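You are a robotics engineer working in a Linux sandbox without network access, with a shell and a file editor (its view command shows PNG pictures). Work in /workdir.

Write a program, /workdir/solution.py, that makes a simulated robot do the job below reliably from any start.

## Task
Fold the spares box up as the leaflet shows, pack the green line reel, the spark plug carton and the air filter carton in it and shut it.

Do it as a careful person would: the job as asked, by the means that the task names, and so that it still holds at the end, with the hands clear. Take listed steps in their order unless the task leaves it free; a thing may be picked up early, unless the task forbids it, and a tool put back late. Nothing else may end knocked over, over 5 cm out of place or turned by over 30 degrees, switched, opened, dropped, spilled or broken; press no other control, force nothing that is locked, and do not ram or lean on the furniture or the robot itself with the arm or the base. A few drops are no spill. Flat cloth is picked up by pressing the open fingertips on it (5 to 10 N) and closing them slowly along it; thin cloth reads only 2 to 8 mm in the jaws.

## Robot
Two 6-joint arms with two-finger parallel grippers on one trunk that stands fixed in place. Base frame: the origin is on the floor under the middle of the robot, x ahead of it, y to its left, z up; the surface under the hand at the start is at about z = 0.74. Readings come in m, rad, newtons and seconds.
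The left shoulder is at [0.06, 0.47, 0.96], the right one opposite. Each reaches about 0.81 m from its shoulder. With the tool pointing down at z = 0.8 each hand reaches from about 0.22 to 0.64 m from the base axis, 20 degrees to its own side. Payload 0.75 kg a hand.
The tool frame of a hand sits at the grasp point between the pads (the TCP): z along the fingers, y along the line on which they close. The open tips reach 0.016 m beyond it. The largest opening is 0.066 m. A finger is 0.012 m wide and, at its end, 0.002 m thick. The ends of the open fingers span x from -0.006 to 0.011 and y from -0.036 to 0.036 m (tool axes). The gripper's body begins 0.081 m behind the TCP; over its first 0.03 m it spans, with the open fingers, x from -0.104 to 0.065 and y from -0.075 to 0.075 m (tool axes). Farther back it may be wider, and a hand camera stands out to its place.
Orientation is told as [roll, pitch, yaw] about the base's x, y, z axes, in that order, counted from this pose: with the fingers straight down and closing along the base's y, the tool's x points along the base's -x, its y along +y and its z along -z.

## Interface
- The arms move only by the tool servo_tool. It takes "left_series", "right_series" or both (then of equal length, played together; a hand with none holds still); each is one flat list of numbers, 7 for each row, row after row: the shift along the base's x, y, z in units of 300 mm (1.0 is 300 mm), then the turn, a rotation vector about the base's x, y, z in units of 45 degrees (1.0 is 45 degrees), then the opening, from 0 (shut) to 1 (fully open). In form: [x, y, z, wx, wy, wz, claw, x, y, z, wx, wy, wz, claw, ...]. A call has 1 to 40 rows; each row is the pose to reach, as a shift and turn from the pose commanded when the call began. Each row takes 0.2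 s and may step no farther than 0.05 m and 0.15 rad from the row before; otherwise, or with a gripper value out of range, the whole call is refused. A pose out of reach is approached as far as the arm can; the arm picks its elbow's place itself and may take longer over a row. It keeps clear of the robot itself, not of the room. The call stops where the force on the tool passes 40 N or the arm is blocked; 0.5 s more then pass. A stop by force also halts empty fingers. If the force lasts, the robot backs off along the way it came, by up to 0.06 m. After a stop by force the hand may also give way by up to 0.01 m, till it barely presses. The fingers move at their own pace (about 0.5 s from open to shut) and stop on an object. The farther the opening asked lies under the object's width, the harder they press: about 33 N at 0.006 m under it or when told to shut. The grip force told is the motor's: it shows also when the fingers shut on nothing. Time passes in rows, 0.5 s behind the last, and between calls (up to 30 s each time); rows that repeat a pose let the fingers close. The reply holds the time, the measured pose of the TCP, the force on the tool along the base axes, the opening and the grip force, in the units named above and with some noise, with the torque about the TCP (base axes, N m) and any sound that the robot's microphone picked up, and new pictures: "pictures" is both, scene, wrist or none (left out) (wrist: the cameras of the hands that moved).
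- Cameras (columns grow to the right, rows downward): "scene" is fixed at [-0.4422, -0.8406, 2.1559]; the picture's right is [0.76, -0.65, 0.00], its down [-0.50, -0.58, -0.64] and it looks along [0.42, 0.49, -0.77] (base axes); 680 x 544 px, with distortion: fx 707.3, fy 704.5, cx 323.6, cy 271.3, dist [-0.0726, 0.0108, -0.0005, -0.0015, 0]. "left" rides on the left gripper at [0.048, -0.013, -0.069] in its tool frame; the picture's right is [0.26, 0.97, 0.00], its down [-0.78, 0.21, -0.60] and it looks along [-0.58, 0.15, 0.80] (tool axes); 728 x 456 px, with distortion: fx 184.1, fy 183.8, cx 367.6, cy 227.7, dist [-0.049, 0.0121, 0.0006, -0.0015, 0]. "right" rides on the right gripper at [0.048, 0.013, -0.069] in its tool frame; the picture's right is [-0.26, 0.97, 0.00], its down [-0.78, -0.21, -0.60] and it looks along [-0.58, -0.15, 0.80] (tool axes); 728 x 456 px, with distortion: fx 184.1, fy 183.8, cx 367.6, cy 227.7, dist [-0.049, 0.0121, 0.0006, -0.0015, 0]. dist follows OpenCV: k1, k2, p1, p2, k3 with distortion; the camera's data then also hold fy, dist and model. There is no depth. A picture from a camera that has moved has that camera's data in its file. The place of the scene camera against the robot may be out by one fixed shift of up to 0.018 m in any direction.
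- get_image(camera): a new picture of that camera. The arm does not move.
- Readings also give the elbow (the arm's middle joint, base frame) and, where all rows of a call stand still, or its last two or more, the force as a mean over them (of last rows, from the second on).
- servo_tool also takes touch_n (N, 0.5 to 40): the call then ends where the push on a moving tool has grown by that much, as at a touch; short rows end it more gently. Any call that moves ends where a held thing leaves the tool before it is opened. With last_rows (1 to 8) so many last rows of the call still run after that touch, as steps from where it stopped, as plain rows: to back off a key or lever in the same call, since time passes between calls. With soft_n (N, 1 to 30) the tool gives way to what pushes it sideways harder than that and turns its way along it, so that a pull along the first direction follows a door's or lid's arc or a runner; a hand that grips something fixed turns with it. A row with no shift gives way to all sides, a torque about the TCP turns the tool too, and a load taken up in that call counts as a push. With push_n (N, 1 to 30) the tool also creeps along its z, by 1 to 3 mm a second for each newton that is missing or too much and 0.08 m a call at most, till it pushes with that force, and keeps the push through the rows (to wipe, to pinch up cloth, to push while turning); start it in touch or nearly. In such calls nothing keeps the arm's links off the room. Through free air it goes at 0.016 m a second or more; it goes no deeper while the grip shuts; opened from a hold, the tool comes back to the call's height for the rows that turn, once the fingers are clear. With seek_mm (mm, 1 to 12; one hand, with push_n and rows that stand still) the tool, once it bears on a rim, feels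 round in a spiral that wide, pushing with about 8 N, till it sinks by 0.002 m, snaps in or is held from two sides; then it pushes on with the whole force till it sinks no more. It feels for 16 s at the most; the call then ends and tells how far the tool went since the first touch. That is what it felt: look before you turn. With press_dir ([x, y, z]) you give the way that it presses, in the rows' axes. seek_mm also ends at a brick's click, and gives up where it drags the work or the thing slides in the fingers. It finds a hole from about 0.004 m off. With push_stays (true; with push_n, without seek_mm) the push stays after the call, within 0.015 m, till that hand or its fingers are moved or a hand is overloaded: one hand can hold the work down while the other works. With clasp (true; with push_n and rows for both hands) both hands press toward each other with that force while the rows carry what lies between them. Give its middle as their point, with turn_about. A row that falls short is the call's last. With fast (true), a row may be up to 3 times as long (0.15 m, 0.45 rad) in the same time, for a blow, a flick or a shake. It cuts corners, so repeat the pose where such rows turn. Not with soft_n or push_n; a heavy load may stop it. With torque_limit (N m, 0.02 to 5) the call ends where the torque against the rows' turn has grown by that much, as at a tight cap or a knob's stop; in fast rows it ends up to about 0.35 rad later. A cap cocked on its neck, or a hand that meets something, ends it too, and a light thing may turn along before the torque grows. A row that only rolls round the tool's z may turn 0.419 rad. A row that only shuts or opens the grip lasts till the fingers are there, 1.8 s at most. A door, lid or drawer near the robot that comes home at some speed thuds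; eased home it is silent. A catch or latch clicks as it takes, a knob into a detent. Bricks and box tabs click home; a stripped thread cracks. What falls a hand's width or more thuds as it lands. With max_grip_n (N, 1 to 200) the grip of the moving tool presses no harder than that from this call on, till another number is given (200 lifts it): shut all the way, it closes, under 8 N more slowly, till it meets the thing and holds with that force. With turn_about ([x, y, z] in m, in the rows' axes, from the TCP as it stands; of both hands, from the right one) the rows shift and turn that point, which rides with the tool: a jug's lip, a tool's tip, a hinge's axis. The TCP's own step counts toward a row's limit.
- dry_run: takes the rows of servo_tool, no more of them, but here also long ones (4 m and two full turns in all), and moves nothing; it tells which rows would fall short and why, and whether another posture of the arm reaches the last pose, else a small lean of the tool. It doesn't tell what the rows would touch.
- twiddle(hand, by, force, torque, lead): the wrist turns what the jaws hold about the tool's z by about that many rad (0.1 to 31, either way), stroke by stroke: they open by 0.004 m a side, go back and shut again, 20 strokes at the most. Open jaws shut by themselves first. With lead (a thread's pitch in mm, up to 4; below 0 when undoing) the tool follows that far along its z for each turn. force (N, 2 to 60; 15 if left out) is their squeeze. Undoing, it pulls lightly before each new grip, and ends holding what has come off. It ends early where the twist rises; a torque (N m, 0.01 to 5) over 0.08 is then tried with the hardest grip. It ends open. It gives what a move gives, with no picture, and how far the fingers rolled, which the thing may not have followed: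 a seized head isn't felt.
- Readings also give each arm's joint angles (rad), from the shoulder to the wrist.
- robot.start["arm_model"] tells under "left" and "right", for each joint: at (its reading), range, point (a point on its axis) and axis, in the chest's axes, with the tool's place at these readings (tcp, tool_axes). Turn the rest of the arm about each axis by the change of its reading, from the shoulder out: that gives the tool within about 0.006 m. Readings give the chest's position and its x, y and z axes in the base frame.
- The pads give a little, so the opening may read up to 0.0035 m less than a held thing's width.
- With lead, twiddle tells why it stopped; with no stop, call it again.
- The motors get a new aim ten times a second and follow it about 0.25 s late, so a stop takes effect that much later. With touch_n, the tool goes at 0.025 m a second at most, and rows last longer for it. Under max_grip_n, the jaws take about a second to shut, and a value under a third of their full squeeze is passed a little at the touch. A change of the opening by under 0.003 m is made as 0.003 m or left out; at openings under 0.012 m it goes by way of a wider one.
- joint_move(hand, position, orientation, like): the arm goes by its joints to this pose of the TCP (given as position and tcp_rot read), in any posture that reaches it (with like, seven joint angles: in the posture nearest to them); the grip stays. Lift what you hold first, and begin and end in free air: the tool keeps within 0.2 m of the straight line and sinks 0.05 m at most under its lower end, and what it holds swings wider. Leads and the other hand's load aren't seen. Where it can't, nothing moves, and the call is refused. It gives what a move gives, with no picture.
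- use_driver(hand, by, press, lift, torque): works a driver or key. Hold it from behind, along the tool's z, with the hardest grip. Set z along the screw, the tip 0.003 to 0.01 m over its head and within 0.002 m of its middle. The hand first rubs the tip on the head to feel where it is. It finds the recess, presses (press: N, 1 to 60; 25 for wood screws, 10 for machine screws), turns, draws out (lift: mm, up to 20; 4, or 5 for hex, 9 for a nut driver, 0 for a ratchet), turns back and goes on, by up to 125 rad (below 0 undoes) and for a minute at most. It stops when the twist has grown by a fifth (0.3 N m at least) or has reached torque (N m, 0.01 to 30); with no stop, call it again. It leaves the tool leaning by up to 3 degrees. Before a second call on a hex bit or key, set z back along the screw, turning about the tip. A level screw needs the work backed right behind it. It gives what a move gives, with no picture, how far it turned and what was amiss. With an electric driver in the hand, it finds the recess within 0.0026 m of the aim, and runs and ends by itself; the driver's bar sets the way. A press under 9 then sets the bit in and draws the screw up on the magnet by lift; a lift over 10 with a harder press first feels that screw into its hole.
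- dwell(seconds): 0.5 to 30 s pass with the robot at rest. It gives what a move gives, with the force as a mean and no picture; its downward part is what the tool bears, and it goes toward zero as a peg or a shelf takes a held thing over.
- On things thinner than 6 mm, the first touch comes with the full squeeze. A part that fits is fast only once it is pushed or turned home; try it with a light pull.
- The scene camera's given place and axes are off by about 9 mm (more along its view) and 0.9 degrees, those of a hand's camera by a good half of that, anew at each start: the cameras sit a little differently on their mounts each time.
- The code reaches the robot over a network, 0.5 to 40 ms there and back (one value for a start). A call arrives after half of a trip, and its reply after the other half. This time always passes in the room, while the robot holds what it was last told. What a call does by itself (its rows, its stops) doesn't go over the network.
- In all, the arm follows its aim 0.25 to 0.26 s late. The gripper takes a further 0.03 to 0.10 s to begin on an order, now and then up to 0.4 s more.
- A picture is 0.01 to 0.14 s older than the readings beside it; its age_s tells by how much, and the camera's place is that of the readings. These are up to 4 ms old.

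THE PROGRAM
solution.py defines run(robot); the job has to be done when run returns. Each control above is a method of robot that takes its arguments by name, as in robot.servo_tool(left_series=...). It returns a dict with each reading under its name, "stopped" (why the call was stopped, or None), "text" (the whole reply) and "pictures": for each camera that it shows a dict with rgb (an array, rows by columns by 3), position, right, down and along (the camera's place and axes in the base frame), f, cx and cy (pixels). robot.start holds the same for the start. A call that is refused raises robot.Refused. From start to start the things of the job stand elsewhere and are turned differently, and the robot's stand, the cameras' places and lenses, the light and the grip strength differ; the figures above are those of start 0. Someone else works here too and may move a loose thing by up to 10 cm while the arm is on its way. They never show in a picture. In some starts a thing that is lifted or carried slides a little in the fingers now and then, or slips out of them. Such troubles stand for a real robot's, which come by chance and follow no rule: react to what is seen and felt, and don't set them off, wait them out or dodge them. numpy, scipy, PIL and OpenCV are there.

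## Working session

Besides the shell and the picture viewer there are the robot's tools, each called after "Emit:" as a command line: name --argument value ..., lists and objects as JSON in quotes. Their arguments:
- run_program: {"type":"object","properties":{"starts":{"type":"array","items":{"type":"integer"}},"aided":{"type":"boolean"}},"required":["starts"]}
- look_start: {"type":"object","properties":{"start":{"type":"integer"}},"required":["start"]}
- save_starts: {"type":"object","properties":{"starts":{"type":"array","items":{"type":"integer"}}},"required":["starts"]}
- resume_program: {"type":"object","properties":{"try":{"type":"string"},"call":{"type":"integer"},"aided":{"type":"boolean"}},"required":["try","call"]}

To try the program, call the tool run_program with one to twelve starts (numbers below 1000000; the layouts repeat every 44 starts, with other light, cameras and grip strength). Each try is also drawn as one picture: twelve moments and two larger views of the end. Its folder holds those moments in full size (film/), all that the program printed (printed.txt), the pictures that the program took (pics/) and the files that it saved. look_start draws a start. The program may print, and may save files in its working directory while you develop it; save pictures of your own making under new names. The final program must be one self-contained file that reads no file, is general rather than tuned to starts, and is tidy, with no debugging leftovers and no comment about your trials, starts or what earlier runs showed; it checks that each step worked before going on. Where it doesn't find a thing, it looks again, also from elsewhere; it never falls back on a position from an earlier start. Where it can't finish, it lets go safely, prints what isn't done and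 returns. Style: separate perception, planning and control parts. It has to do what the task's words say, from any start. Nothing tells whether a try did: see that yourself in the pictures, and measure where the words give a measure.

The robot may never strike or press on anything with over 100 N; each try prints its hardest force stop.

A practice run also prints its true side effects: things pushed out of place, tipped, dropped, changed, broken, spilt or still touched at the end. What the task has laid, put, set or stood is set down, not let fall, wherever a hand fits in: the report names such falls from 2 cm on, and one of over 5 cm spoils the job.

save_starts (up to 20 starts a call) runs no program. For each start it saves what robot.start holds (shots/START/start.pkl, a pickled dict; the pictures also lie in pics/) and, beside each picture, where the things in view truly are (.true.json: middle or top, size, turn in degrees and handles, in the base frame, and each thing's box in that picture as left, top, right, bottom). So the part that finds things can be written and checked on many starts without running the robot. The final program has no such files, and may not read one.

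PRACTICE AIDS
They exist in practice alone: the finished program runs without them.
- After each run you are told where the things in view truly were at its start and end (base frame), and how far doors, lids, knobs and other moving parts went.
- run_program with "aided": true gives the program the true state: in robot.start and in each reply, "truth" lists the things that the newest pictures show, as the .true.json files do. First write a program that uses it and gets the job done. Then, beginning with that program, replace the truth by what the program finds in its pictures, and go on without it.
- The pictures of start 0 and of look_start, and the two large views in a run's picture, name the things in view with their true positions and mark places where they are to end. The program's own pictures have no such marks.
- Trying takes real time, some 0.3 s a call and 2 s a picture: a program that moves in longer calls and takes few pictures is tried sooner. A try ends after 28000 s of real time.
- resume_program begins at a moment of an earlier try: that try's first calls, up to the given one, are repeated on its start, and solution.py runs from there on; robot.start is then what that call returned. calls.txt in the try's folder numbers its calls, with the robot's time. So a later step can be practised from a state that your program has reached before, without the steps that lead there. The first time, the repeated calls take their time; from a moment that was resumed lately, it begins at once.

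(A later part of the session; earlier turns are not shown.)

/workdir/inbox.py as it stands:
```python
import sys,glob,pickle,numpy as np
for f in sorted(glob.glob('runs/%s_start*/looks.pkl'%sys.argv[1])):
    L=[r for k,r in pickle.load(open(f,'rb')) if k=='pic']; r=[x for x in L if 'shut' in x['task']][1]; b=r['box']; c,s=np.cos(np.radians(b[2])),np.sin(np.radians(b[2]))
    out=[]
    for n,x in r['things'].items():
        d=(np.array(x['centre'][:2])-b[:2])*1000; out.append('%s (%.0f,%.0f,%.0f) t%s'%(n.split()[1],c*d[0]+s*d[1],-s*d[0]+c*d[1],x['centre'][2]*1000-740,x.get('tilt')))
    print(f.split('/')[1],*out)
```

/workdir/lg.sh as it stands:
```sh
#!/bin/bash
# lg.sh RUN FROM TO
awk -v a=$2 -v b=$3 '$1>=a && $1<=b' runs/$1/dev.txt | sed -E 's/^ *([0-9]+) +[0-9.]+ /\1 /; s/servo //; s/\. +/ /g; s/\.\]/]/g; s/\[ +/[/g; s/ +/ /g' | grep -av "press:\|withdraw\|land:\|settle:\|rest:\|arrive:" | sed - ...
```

```bash
cd /workdir && python3 inbox.py 095; ./lg.sh 095_start49 573 657
```

```text
095_start100 line (-30,-29,12) t0 plug (36,-4,12) t0 filter (-30,21,11) t0
095_start103 line (-27,-26,12) t0 plug (36,-4,12) t0 filter (-29,20,11) t0
095_start49 line (-29,-26,12) t0 plug (33,-4,12) t0 filter (-33,24,11) t0
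095_start62 line (-27,-27,12) t0 plug (36,-7,12) t0 filter (-30,23,11) t0
095_start77 line (-25,-26,12) t0 plug (38,-4,12) t0 filter (-29,26,11) t0
095_start95 line (-30,-26,12) t0 plug (34,-5,12) t0 filter (-31,23,11) t0
573 look lr (0.357, 0.019, 8.0, 0) err [-5.7 0.7 0.1] top 97/89 FFE 84/90 NFE 83/90 NBE 97/94
573 air filter car@547 38s 0.357 0.019 8 
573 == shutting the box 0
575 look lr (0.357, 0.019, 8.0, 0) err [-5.3 2.4 -0 ] top 97/89 back 45/46 lid 30/28 FFE 84/90 NFE 83/90 NBE 98/94
577 look l (0.357, 0.019, 8.0, 0) err [-5.1 0.9 -0 ] top 97/89 FFE 84/90 NFE 83/90
579 shut:2128 l n3 w16.2 F[-3 2 2] tip[1 68 47] 
580 shut:2129 r n20 w0.0 F[1 0 1] tip[-0 -183 52] 
584 shut:2131 r n25 w0.0 F[-4 -6 3] tip[1 -36 66] back=91 lid=61
585 shut:2132 l n30 w15.7 F[3 2 -4] tip[4 70 40] lid=58 flap=88
586 shut:2135 l n12 w15.8 F[-3 6 1] tip[3 70 41] r n12 w0.0 F[-1 -5 4] tip[3 -32 68] lid=60 flap=105
587 shut:2135 l n4 w15.8 F[-3 6 -1] tip[3 71 40] r n4 w0.0 F[3 0 7] tip[1 -33 65] back=89 lid=64
588 shut:2135 l n5 w15.7 F[-3 6 -1] tip[2 70 39] r n5 w0.0 F[0 -3 12] tip[1 -33 63] lid=67
589 shut:2135 l n5 w15.7 F[-1 6 -2] tip[2 70 39] r n5 w0.0 F[0 -4 16] tip[2 -33 63] 
590 shut:2135 l n4 w15.8 F[4 -4 -6] tip[1 72 35] r n4 w0.0 F[1 -3 19] tip[2 -32 63] lid=68 flap=103
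591 shut:2135 l n4 w15.8 F[5 -5 -8] tip[1 71 35] r n4 w0.0 F[2 -3 21] tip[2 -33 62] flap=101
592 shut:2135 l n4 w16.0 F[4 -5 -10] tip[1 71 35] r n4 w0.0 F[2 -4 25] tip[0 -32 63] flap=99
593 shut:2135 l n4 w15.8 F[5 -5 -9] tip[1 71 36] r n4 w0.0 F[2 -3 28] tip[0 -32 63] flap=96
594 shut:2140>let_go:1683 r n8 w0.0 F[-0 0 -2] tip[3 -36 134] lid=48 flap=62
594 TROUBLE utting the box 0 the flap does not go in 
594 shutting the b@573 45s 0.357 0.022 8 back=88 lid=48
600 == shutting the box 1
602 look lr (0.357, 0.022, 8.0, 0) err [-4.1 -0 0.3] top 97/89 back 52/51 lid 36/39 FFE 85/90 NFE 83/90 NBE 99/94
604 look l (0.357, 0.022, 8.0, 0) err [-4.5 0 0.3] top 98/89 lid 36/39 FFE 85/90 FBE 95/92 NFE 83/90
607 shut:2128 l n3 w15.6 F[-2 3 2] tip[2 68 45] 
608 shut:2129 r n19 w0.0 F[0 0 2] tip[1 -173 72] 
612 shut:2131 r n21 w0.0 F[-3 -3 2] tip[-2 -34 65] back=91 lid=62
613 shut:2132 l n30 w15.4 F[4 -0 -4] tip[4 70 41] lid=59 flap=87
614 shut:2135 l n12 w15.4 F[-3 6 -0] tip[3 71 39] r n12 w0.0 F[-3 -6 6] tip[0 -31 67] lid=60 flap=103
615 shut:2135 l n4 w15.4 F[-3 6 1] tip[2 70 39] r n4 w0.0 F[2 0 7] tip[-0 -32 63] back=88 lid=68 flap=102
616 shut:2135 l n6 w15.1 F[-2 5 -1] tip[2 71 38] r n6 w0.0 F[2 -3 14] tip[0 -31 63] back=89 flap=103
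617 shut:2135 l n4 w15.1 F[-2 6 -2] tip[2 71 38] r n4 w0.0 F[0 -4 17] tip[-0 -31 63] 
618 shut:2135 l n4 w15.5 F[5 -4 -7] tip[2 70 36] r n4 w0.0 F[-1 -3 20] tip[-0 -31 62] back=88 lid=69 flap=102
619 shut:2135 l n4 w15.5 F[3 -4 -5] tip[2 70 37] r n4 w0.0 F[2 1 10] tip[-1 -32 59] back=87 lid=75 flap=99
620 shut:2135 l n5 w15.4 F[5 -4 -7] tip[1 70 35] r n5 w0.0 F[-2 -4 22] tip[-2 -33 56] NBE=91 lid=80 FBE=91 flap=98
621 shut:2135 l n5 w15.4 F[6 -7 -9] tip[1 70 36] r n5 w0.0 F[-1 -4 27] tip[-1 -30 56] back=90 lid=76 flap=103
622 shut:2140>let_go:1683 r n8 w0.0 F[-0 -0 -2] tip[-2 -32 126] flap=100
622 TROUBLE utting the box 1 the flap does not go in 
622 shutting the b@600 45s 0.358 0.023 9 NBE=91 back=90 lid=77 flap=100
628 == shutting the box 2
630 look lr (0.358, 0.014, 10.0, 0) err [-2.5 -2.4 -0 ] top 98/89 back 63/51 lid 32/44 FFE 84/90 NFE 83/90 NBE 99/90 NW 99/96
632 look l (0.358, 0.014, 10.0, 0) err [-3.1 -1.8 0.1] top 98/89 lid 32/44 FFE 84/90 FBE 95/90 NFE 83/90 NW 99/96
634 shut:2128 l n3 w16.1 F[-2 4 2] tip[1 68 45] 
635 shut:2129 r n18 w0.0 F[0 0 1] tip[-0 -160 85] 
639 shut:2131 r n16 w0.0 F[-3 -3 3] tip[-2 -32 68] back=89 lid=64
640 shut:2132 l n33 w15.7 F[4 -1 -4] tip[3 67 41] back=90 lid=60 flap=91
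641 shut:2135 l n11 w15.8 F[-2 6 0] tip[3 70 39] r n11 w0.0 F[-1 -3 1] tip[-1 -31 69] back=89 lid=61 flap=101
642 shut:2135 l n4 w15.8 F[-3 6 0] tip[2 70 40] r n4 w0.0 F[1 -1 5] tip[-1 -33 67] back=85 lid=69 flap=98
643 shut:2135 l n5 w15.7 F[-3 6 -1] tip[2 70 39] r n5 w0.0 F[-1 -2 10] tip[-2 -33 63] NBE=89 lid=75 FBE=89 flap=97
644 shut:2135 l n5 w15.5 F[-2 6 -0] tip[2 70 39] r n5 w0.0 F[-2 -4 13] tip[-2 -33 59] back=86 lid=82 flap=96
645 shut:2135 l n7 w15.8 F[4 -4 -6] tip[1 69 36] r n7 w0.0 F[-2 -4 15] tip[-2 -33 52] back=87 lid=90 flap=97
646 shut:2135 l n6 w15.8 F[4 -4 -7] tip[1 69 37] r n6 w0.0 F[-1 -6 22] tip[-2 -32 51] lid=91 flap=98
647 shut:2142 l n11 w16.0 F[3 -3 -2] tip[-1 87 65] back=88 lid=95 flap=85
648 shut:2143 r n3 w0.0 F[-1 -4 7] tip[-3 -28 49] back=90 lid=92 flap=88
649 shut:2147 l n9 w0.0 F[-2 3 -0] tip[-2 54 69] 
650 shut:2148 l n10 w0.0 F[-0 2 9] tip[-4 57 42] back=89 lid=94 flap=86
651 shut:2149 r n6 w0.0 F[-1 -0 -3] tip[0 -31 103] back=88 NW=95 lid=94 flap=85
652 shut:2150 l n8 w0.0 F[-0 0 -2] tip[-2 52 98] back=87 lid=95 flap=84
655 dwell shut:2152>dwell:1576 
657 look lr (0.358, 0.013, 10.0, 0) err [-4.5 3.2 0.1] top 99/88 back 89/87 lid 90/95 flap 62/84 FFE 85/90 FBE 95/90 FW 100/96 NFE 82/90 NBE 99/90
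657 shutting the b@628 60s 0.358 0.013 10 back=87 lid=95 flap=84
657 END t=1116 pics=121
```

```bash
cd /workdir && cat p/5_job.py
```

```text
# ======================================================================================================
# Control: the job
# ======================================================================================================

class Job:
    """Folds, packs and shuts; each step is checked by sight and is tried again if it fell short."""

    TRIES = 4

    def __init__(self, robot):
        self.rig, self.room, self.spares, self.line = Rig(robot), None, {}, None
        self.folds = {Side: self.bend, Bend: self.bend, Ear: self.swing_ear, FrontWall: self.roll_front,
                      BackWall: self.raise_back}

    @property
    def angles(self):
        return self.rig.belief.angles

    def tasks(self):
        """What is to be done, in order: a name, and an action that takes the number of earlier tries."""
        tasks = [('finding the box and the spares', self.survey), ('making room for the box', self.clear_table)]
        for k, step in enumerate(FOLDS):
            tasks.append((f'folding the {step.name}', lambda tries, k=k: self.fold(FOLDS[k:], tries)))
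        for k, name in enumerate(SLOTS):
            tasks.append((f'packing the {name}', lambda tries, k=k: self.pack(list(SLOTS)[:k + 1])))
        return tasks + [('shutting the box', self.shut)]

    def carry_out(self, tasks):
        for k, (_, action) in enumerate(tasks):
            for tries in range(self.TRIES):
                try:
                    action(tries)
                    break
                except (Trouble, ValueError, cv2.error) as trouble:
                    reason = trouble
                    self.withdraw()
            else:
                print(f'Not done ({reason}):', ', '.join(name for name, _ in tasks[k:]))
                return

    def withdraw(self):
        """Lets go and takes both hands clear, the one that does not hold the box down first."""
        rig = self.rig
        for hand in sorted(HANDS, key=lambda hand: hand == rig.holder) * 2:
            arm = rig.arms[hand]
            try:
                if hand != rig.holder and rig.is_low(hand):
                    rig.lift(hand, width=min(arm.width + 14, FULL_OPENING))
                rig.rest(hand)
            except Trouble:
                continue
        rig.belief.unsettle()

    # Looking about

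    def survey(self, tries):
        rig, views = self.rig, {hand: [] for hand in HANDS}
        for far in (0, 1):
            for hand in sorted(HANDS, key=lambda hand: -OWN_SIDE[hand] * rig.arms[hand].pose[1, 3]):
                arm, target = rig.arms[hand], raised(survey_way(hand, far), 20 * tries)
                if arm.astray:
                    rig.jump(hand, arm.kinematics.posture(target.pose, arm.q)[0])
                rig.move({hand: [target]}, rig.WORLD, free=True)
            for hand in HANDS:
                views[hand].append(rig.picture(hand))
        if min(rig.cameras[hand].calibrate(views[hand]) for hand in HANDS) < 0.82 - 0.1 * tries:
            raise Trouble('the fingers are not to be made out')
        views = views['right'] + views['left']
        anywhere = grid(np.arange(0.26, 0.58, 0.015), np.arange(-0.375, 0.38, 0.015), np.radians(np.arange(-180, 180, 7.5)))
        belief, support = locate_box(Belief(), views, anywhere)
        if support < 250:
            raise Trouble('the box is not to be seen')
        if np.cos(belief.place[2]) < -0.1:
            self.take_mirror_image()
            return self.survey(tries)
        rig.table = TableMap(belief, views)
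        rig.belief, self.room = belief, Room(rig.table, {hand: arm.kinematics for hand, arm in rig.arms.items()})
        self.spares = {}
        self.spot_spares(views)
        for name in set(SLOTS) - set(self.spares):
            self.seek(name)
        rig.table.discount(self.spares)
        self.line = self.room.front_line(FOLDS, self.angles, belief.place) + 0.07

    def take_mirror_image(self):
        """The folds are laid out for a front wall that faces left; otherwise the hands swap their parts."""
        self.rig = Rig(Mirror(self.rig.robot))
        self.rig.dwell(0.5)

    def spot_spares(self, views, names=SLOTS):
        """Notes the spares that these pictures show whole, and returns their names."""
        seen = []
        for name in names:
            sightings = [see_spare(self.rig.belief, view, name, self.rig.table) for view in views]
            place, misfit = min(filter(None, sightings), key=lambda sighting: sighting[1], default=(None, 1))
            if misfit < 3.5 * MM:
                self.spares[name] = place
                seen.append(name)
        return seen

    def seek(self, name):
        """Looks for a spare from one place after another."""
        rig = self.rig
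        for hand, target in seeking_ways(self.spares[name][:2, 3] if name in self.spares else vec(0.4, 0.15)):
            if rig.arms[OTHER[hand]].pose[1, 3] * OWN_SIDE[hand] > -0.1:
                rig.rest(OTHER[hand])
            rig.move({hand: [target]}, rig.WORLD, free=True)
            if self.spot_spares([rig.picture(hand)], [name]):
                return
        raise Trouble(f'the {name} is not to be seen')

    # Moving things

    def carry(self, name, plan, height):
        """Takes a spare where plan(carrier) says, lifted by a height; returns whether there was a way to."""
        for _ in range(4):
            carry = plan(Carrier(self.room, self.rig.belief, self.spares, name))
            if carry is None:
                return False
            if self.close_in(carry):
                self.pick_up(carry)
                try:
                    self.put_down(carry, height)
                except Trouble:
                    self.put_back(carry, height)
                    raise
                return True
        raise Trouble(f'the {name} keeps moving')

    def close_in(self, carry):
        """Comes down over a spare with a look at it from two heights; returns whether it is still in its place."""
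        rig, (hand, name, grip, *_) = self.rig, carry
        if self.spares[name][1, 3] * OWN_SIDE[hand] < 0 and not is_packed(rig.belief.box, name, self.spares[name]):
            rig.move({OTHER[hand]: [aside_way(OTHER[hand])]}, rig.WORLD, free=True)
        else:
            rig.rest(OTHER[hand])
        for hover in (85, 30):
            before = self.spares[name]
            rig.move({hand: [raised(grip, hover, FULL_OPENING)]}, before, free=True)
            seen = self.spot_spares([rig.picture(hand)], [name])
            if not seen and hover == 85:
                self.seek(name)
                rig.move({hand: [raised(grip, hover, FULL_OPENING)]}, before, free=True)
            self.spares[name] = nearest_alike(name, self.spares[name], before)
            shift, turn = gap(before, self.spares[name])
            if shift > 0.012 or turn > 0.15:
                rig.move({hand: [raised(grip, 85, FULL_OPENING)]}, before, free=True)
                return False
        return True

    def is_held(self, carry):
        return abs(self.rig.arms[carry.hand].width - carry.size) < 6

    def pick_up(self, carry):
        rig, (hand, name, grip, *_) = self.rig, carry
        rig.settle(hand, raised(grip, 22), self.spares[name])
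        rig.move({hand: [grip]}, self.spares[name], step=8)
        rig.set_fingers(hand, 0, 6, max_grip_n=7)
        if not self.is_held(carry):
            raise Trouble(f'the {name} is not between the fingers')

    def put_down(self, carry, height):
        rig, (hand, name, grip, size, target) = self.rig, carry
        end, width = in_frame(target, grip._replace(width=0)), min(size + 10, FULL_OPENING)
        start = rig.here(hand)
        start = raised(start, height + (end.pose[2, 3] - start.pose[2, 3]) / MM)
        rig.move({hand: [start, raised(end, height)]}, rig.WORLD, step=20, free=True)
        if not self.is_held(carry):
            raise Trouble(f'the {name} slipped out')
        rig.settle(hand, raised(end, height), rig.WORLD)
        rig.move({hand: [raised(end, 12)]}, rig.WORLD, step=12)
        rig.move({hand: [raised(end, -2)]}, rig.WORLD, step=4)
        self.spares[name] = target
        rig.set_fingers(hand, width, max_grip_n=200)
        rig.move({hand: [raised(end, 25, width), raised(end, 85, width)]}, rig.WORLD, step=15)

    def put_back(self, carry, height):
        """If the spare is still in the fingers after a carry went wrong, sets it down where it was taken."""
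        self.rig.dwell(0.5)
        if self.is_held(carry):
            self.rig.lift(carry.hand, 0)
            self.put_down(carry._replace(target=self.spares[carry.name]), height)

    def park(self, name, line):
        """Takes a spare to the left of a line; if the left hand cannot get at it, the right one brings it nearer."""
        if not (self.carry(name, lambda carrier: carrier.beyond(line), 35) or self.carry(name, Carrier.within_reach, 35)):
            raise Trouble(f'there is no way to move the {name}')

    def in_the_way(self, leeway):
        return [name for name, place in self.spares.items() if place[1, 3] < self.line - leeway]

    def clear_table(self, tries):
        """Moves the spares that lie where the box has to go, the nearest to the left shoulder first."""
        rig = self.rig
        for _ in range(8):
            rig.rest(*HANDS)
            self.spot_spares(rig.look(*HANDS))
            names, shoulder = self.in_the_way(0.012), rig.arms['left'].kinematics.shoulder
            if not names:
                return
            self.park(min(names, key=lambda name: np.linalg.norm(self.spares[name][:3, 3] - shoulder)), self.line + 0.015)
        raise Trouble('the spares stay in the way')

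    def drag(self, place):
        """Slides the box to a place with one fingertip of each hand, stretch by stretch."""
        rig, spots = self.rig, drag_spots(self.angles)
        goal = level_frame(*place, rig.belief.box[2, 3])
        stances = {hand: self.room.drag_stance(hand, np.array([apply(box, spot * MM) for box in (rig.belief.box, goal)]))
                   for hand, spot in spots.items()}

        def on_spot(hand):
            return way(apply(rig.belief.box, spots[hand] * MM) / MM, stances[hand])

        def tips():
            return {hand: apply(rig.tool(hand), TIP) for hand in HANDS}

        for hand in HANDS:
            rig.arrive(hand, in_frame(inverse(rig.belief.box), raised(on_spot(hand), 75, 40)))
        rig.land({hand: on_spot(hand) for hand in HANDS}, rig.WORLD)
        box, pressure = rig.belief.box, -UP * 12
        rig.move({hand: [way(tip / MM, stances[hand], force=pressure)] for hand, tip in tips().items()}, rig.WORLD, step=5)
        spots = {hand: apply(inverse(box), tip) for hand, tip in tips().items()}
        travel = max(np.linalg.norm(apply(goal, spot) - apply(box, spot)) for spot in spots.values())
        for k, share in enumerate([*sweep(0, 1, 0.035 / travel), 1, 1]):
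            ways, shorts = {}, []
            for hand, tip in tips().items():
                arm, short = rig.arms[hand], (apply(between(box, goal, share), spots[hand]) - tip) * (1, 1, 0)
                pull = arm.kinematics.push(arm.q, arm.aim) * (1, 1, 0) if k else 4 * unit(short)
                ways[hand] = [way((tip + short) / MM, stances[hand], force=np.clip(pull, -9, 9) + pressure)]
                shorts.append(np.linalg.norm(short))
            if max(shorts) > 0.004:
                rig.move(ways, rig.WORLD, step=10)
        rig.let_go(*HANDS)
        rig.belief.expect_place(place)
        rig.rest(*HANDS)
        rig.look(*HANDS)

    # Folding

    def fold(self, steps, tries):
        rig, step = self.rig, steps[0]
        if tries:
            rig.rest(*HANDS, focus=step.focus)
            rig.look(*HANDS, outcomes=step.outcomes())
            if step.done(self.angles):
                return
        if self.in_the_way(0.04):
            self.clear_table(tries)
        for _ in range(3):
            place = self.room.place_for(steps, self.angles, rig.belief.place, self.spares)
            if place is None:
                break
            self.drag(place)
        holder, target = step.hold
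        rig.arrive(holder, raised(target, max(80 - apply(target.pose, TIP)[2] / MM, 50)))
        rig.press(holder, target)
        rig.belief.unsettle()
        self.folds[type(step)](step, tries)
        rig.rest(step.hand, holder, focus=step.focus)
        self.check(step)

    def check(self, step):
        self.rig.belief.unsettle()
        self.spot_spares(self.rig.look(*HANDS, outcomes=step.outcomes(), credit=300))
        if not step.done(self.angles):
            raise Trouble(f'the {step.name} sprang back')

    def flick(self, step):
        """Lifts the panel's edge until a finger gets under it, harder each time."""
        rig, hand = self.rig, step.hand
        rig.arrive(hand, step.hover())
        for push in (15, 17, 19, 21, None):
            distance, height = edge = step.edge(self.angles)
            if height > step.ENOUGH:
                return
            if push is None:
                raise Trouble('an edge will not lift')
            rig.settle(hand, step.at(distance + 5, height + 8))
            for depth in (0.5, 4.5):
                if rig.arms[hand].load < 11:
                    rig.move({hand: [step.at(distance + 4, -depth)]}, step=4)
            floor = max(rig.tip(hand, step.finger)[2], -4)
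            rig.move({hand: step.preload(distance, floor, push)}, step=8, hold=step.counter(push))
            touch = vec(step.place_of(rig.tip(hand, step.finger))[0], floor)
            if touch[0] > distance - 15:
                rig.move({hand: step.lifting(edge, touch, push)}, step=8)
            rig.move({hand: step.leaving()}, step=15, hold=step.counter(0))
            rig.belief.unsettle()
            rig.arrive(hand, step.overlook(), step.lifted_outcomes())

    def bend(self, step, tries):
        rig, peak = self.rig, min(step.peak + step.farther * tries, 176)
        self.flick(step)
        distance, height = step.edge(self.angles)
        rig.settle(step.hand, step.at(distance + 7, height + 8))
        rig.move({step.hand: step.sweep_over(self.angles, peak)}, step=8, hold=step.counter(5))
        rig.dwell(5)
        rig.move({step.hand: step.let_go(peak)})

    def swing_ear(self, step, tries):
        rig, hand, peak = self.rig, step.hand, min(step.peak + 5 * tries, 174)
        rig.arrive(hand, raised(step.at(self.angles[step.side], max(self.angles[step.crease], 8), step.OPENING), 55))
        side, angle, free = self.angles[step.side], max(self.angles[step.crease], 8), step.result[step.crease]
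        rig.settle(hand, step.at(side, angle, step.OPENING))
        if not 0.8 < rig.set_fingers(hand, 0) < 7:
            raise Trouble('an ear is not between the fingers')
        side = np.clip(side, 84, 89)
        rig.move({hand: [step.at(side, a) for a in sweep(angle, peak, 7)]}, turn=0.135)
        rig.dwell(4)
        loose = step.at(side, free, 25)
        rig.move({hand: [step.at(side, a) for a in sweep(peak, free, 7)] + [loose] * 3 + [raised(loose, 55)]}, turn=0.135)

    def crease_front(self, step):
        rig = self.rig
        if step.edge(self.angles)[1] < 16:
            self.flick(step)
        rig.arrive('left', step.reaching(self.angles)[0])
        _, beside, under, grip = step.reaching(self.angles)
        rig.settle('left', beside)
        rig.move({'left': [under, under, grip]}, step=7)
        if not 0.8 < rig.set_fingers('left', 0) < 7:
            raise Trouble('the inner wall is not between the fingers')
        rig.move({'left': step.creasing()}, step=8, turn=0.13)
        rig.dwell(2)
        if rig.arms['left'].width < 0.8:
            raise Trouble('the inner wall slipped out')
        rig.move({'left': step.releasing()}, step=15)
        rig.belief.expect_angles(step.bent(*step.CREASED), 2)
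        rig.belief.unsettle()

    def roll_front(self, step, tries):
        rig = self.rig
        if not step.is_creased(self.angles):
            self.crease_front(step)
        rig.arrive('left', step.entry(self.angles)[0])
        rig.settle('left', step.entry(self.angles)[1])
        rig.move({'left': step.rise(self.angles) + step.roll()}, step=7, loose=True)
        rig.arms['left'].opening = 0
        rig.move({'left': step.pinch()}, turn=0.05, loose=True)
        if not 6.5 < rig.set_fingers('left', 0, 2, max_grip_n=10) < 12:
            raise Trouble('the front wall is not pinched double')
        rig.belief.expect_angles(step.bent(90, 60, 119))
        rig.let_go('right', height=90)
        self.latch_front(step)

    def latch_front(self, step):
        """The right hand presses on the ridge until the tabs click, and on after the left one has let go."""
        rig = self.rig
        rig.arrive('right', step.on_ridge(85, width=50))
        rig.settle('right', step.on_ridge(57))
        press = self.press_ridge(step, 6, 33, rig.clicks)
        rig.set_fingers('left', 24, max_grip_n=200)
        self.press_ridge(step, press, 29)
        rig.move({'right': [step.on_ridge(47), step.on_ridge(90)]}, step=15)
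        rig.rest('right')
        rig.lift('left')

    def press_ridge(self, step, press, load, clicks=np.inf):
        """Presses ever harder until the hand bears the load, or more than so many clicks have been heard."""
        rig = self.rig
        while press < 58 and rig.arms['right'].load < load and rig.tip('right')[2] > 38 and rig.clicks <= clicks:
            press += 4
            rig.move({'right': [step.on_ridge(47, press)] * 2}, step=6)
        return press

    def raise_back(self, step, tries):
        rig = self.rig
        if self.angles['lid'] < 18:
            rig.arrive('right', step.on_flap(self.angles, self.angles['lid'], 40, 70))
            angles = self.angles
            rig.settle('right', step.on_flap(angles, angles['lid'], 22))
            if not 0.8 < rig.set_fingers('right', 0) < 7:
                raise Trouble('the flap is not between the fingers')
            rig.move({'right': step.lift(angles)}, step=15)
            rig.dwell(3)
            rig.move({'right': step.lower(angles)}, step=20)
            rig.belief.expect_angles({'back': 1, 'lid': 23})
        rig.move({'right': step.round_lid(self.angles)}, free=True)
        rig.move({'right': step.creep_under(self.angles)}, step=10)
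        rig.move({'right': step.lever()}, step=6)
        rig.dwell(4)
        rig.move({'right': step.let_go() + step.round_lid(step.result)[::-1]}, step=20)

    # Packing and shutting

    def pack(self, names):
        """Packs the last of these spares, and sees that the others are still in the box."""
        rig = self.rig
        for _ in range(4):
            rig.rest(*HANDS)
            if names[-1] not in self.spot_spares(rig.look(*HANDS)):
                self.seek(names[-1])
            outside = [name for name in names if not is_packed(rig.belief.box, name, self.spares[name])]
            if not outside:
                return
            if not self.carry(outside[0], Carrier.in_box, 62):
                self.park(outside[0], rig.belief.place[1] + 0.15)
        raise Trouble(f'the {outside[0]} is not in the box')

    def shut(self, tries):
        rig, step = self.rig, Shut()
        rig.look(*HANDS, outcomes=step.outcomes())
        if step.done(self.angles):
            return
        rig.arrive('left', step.guide(110, 70, 45, 40))
        rig.settle('left', step.guide(82, 40, 52, 16))
        rig.move({'left': [step.guide(72.5, 40, 52, 16)]}, step=4)
        rig.move({'right': [step.approach(self.angles, 70)]}, free=True)
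        rig.settle('right', step.approach(self.angles, 8))
        rig.move({'right': step.swing(self.angles)}, step=5)
        rig.move({'left': [step.guide(72.5, 40, 30, 17)]}, turn=0.08, loose=True)
        for press in (1, 4, 8, 11, 14, 17, 20, 23):
            lid = step.lid_under(rig.tip('right'))
            rig.move({'left': [step.yielding(lid, press)], 'right': [step.pressing(min(lid + 7, 88), press)] * 3},
                     step=3, turn=0.05, loose=True)
            if step.lid_under(rig.tip('right')) > 81:
                break
        else:
            rig.let_go('right')
            raise Trouble('the flap does not go in')
        rig.move({'left': [step.guide(82, 46, 40, 17), step.guide(95, 60, 40, 17)]}, step=6, loose=True)
        rig.move({'right': [step.pressing(91, 12)] * 2}, step=5)
        if step.lid_under(rig.tip('right')) < 85:
            rig.let_go('right')
            raise Trouble('the flap rests on the front wall')
        rig.move({'left': [step.guide(80, 75, 30), step.on_top(70)]})
        rig.move({'left': [step.on_top(48, 12)] * 3}, step=5)
        rig.move({'right': [step.pressing(91, 0), raised(step.pressing(91, 0), 60)]}, step=15)
        rig.move({'left': [step.on_top(48), step.on_top(100)]}, step=10)
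        rig.rest(*HANDS)
        rig.dwell(5)
        self.check(step)


def run(robot):
    job = Job(robot)
    job.carry_out(job.tasks())
```

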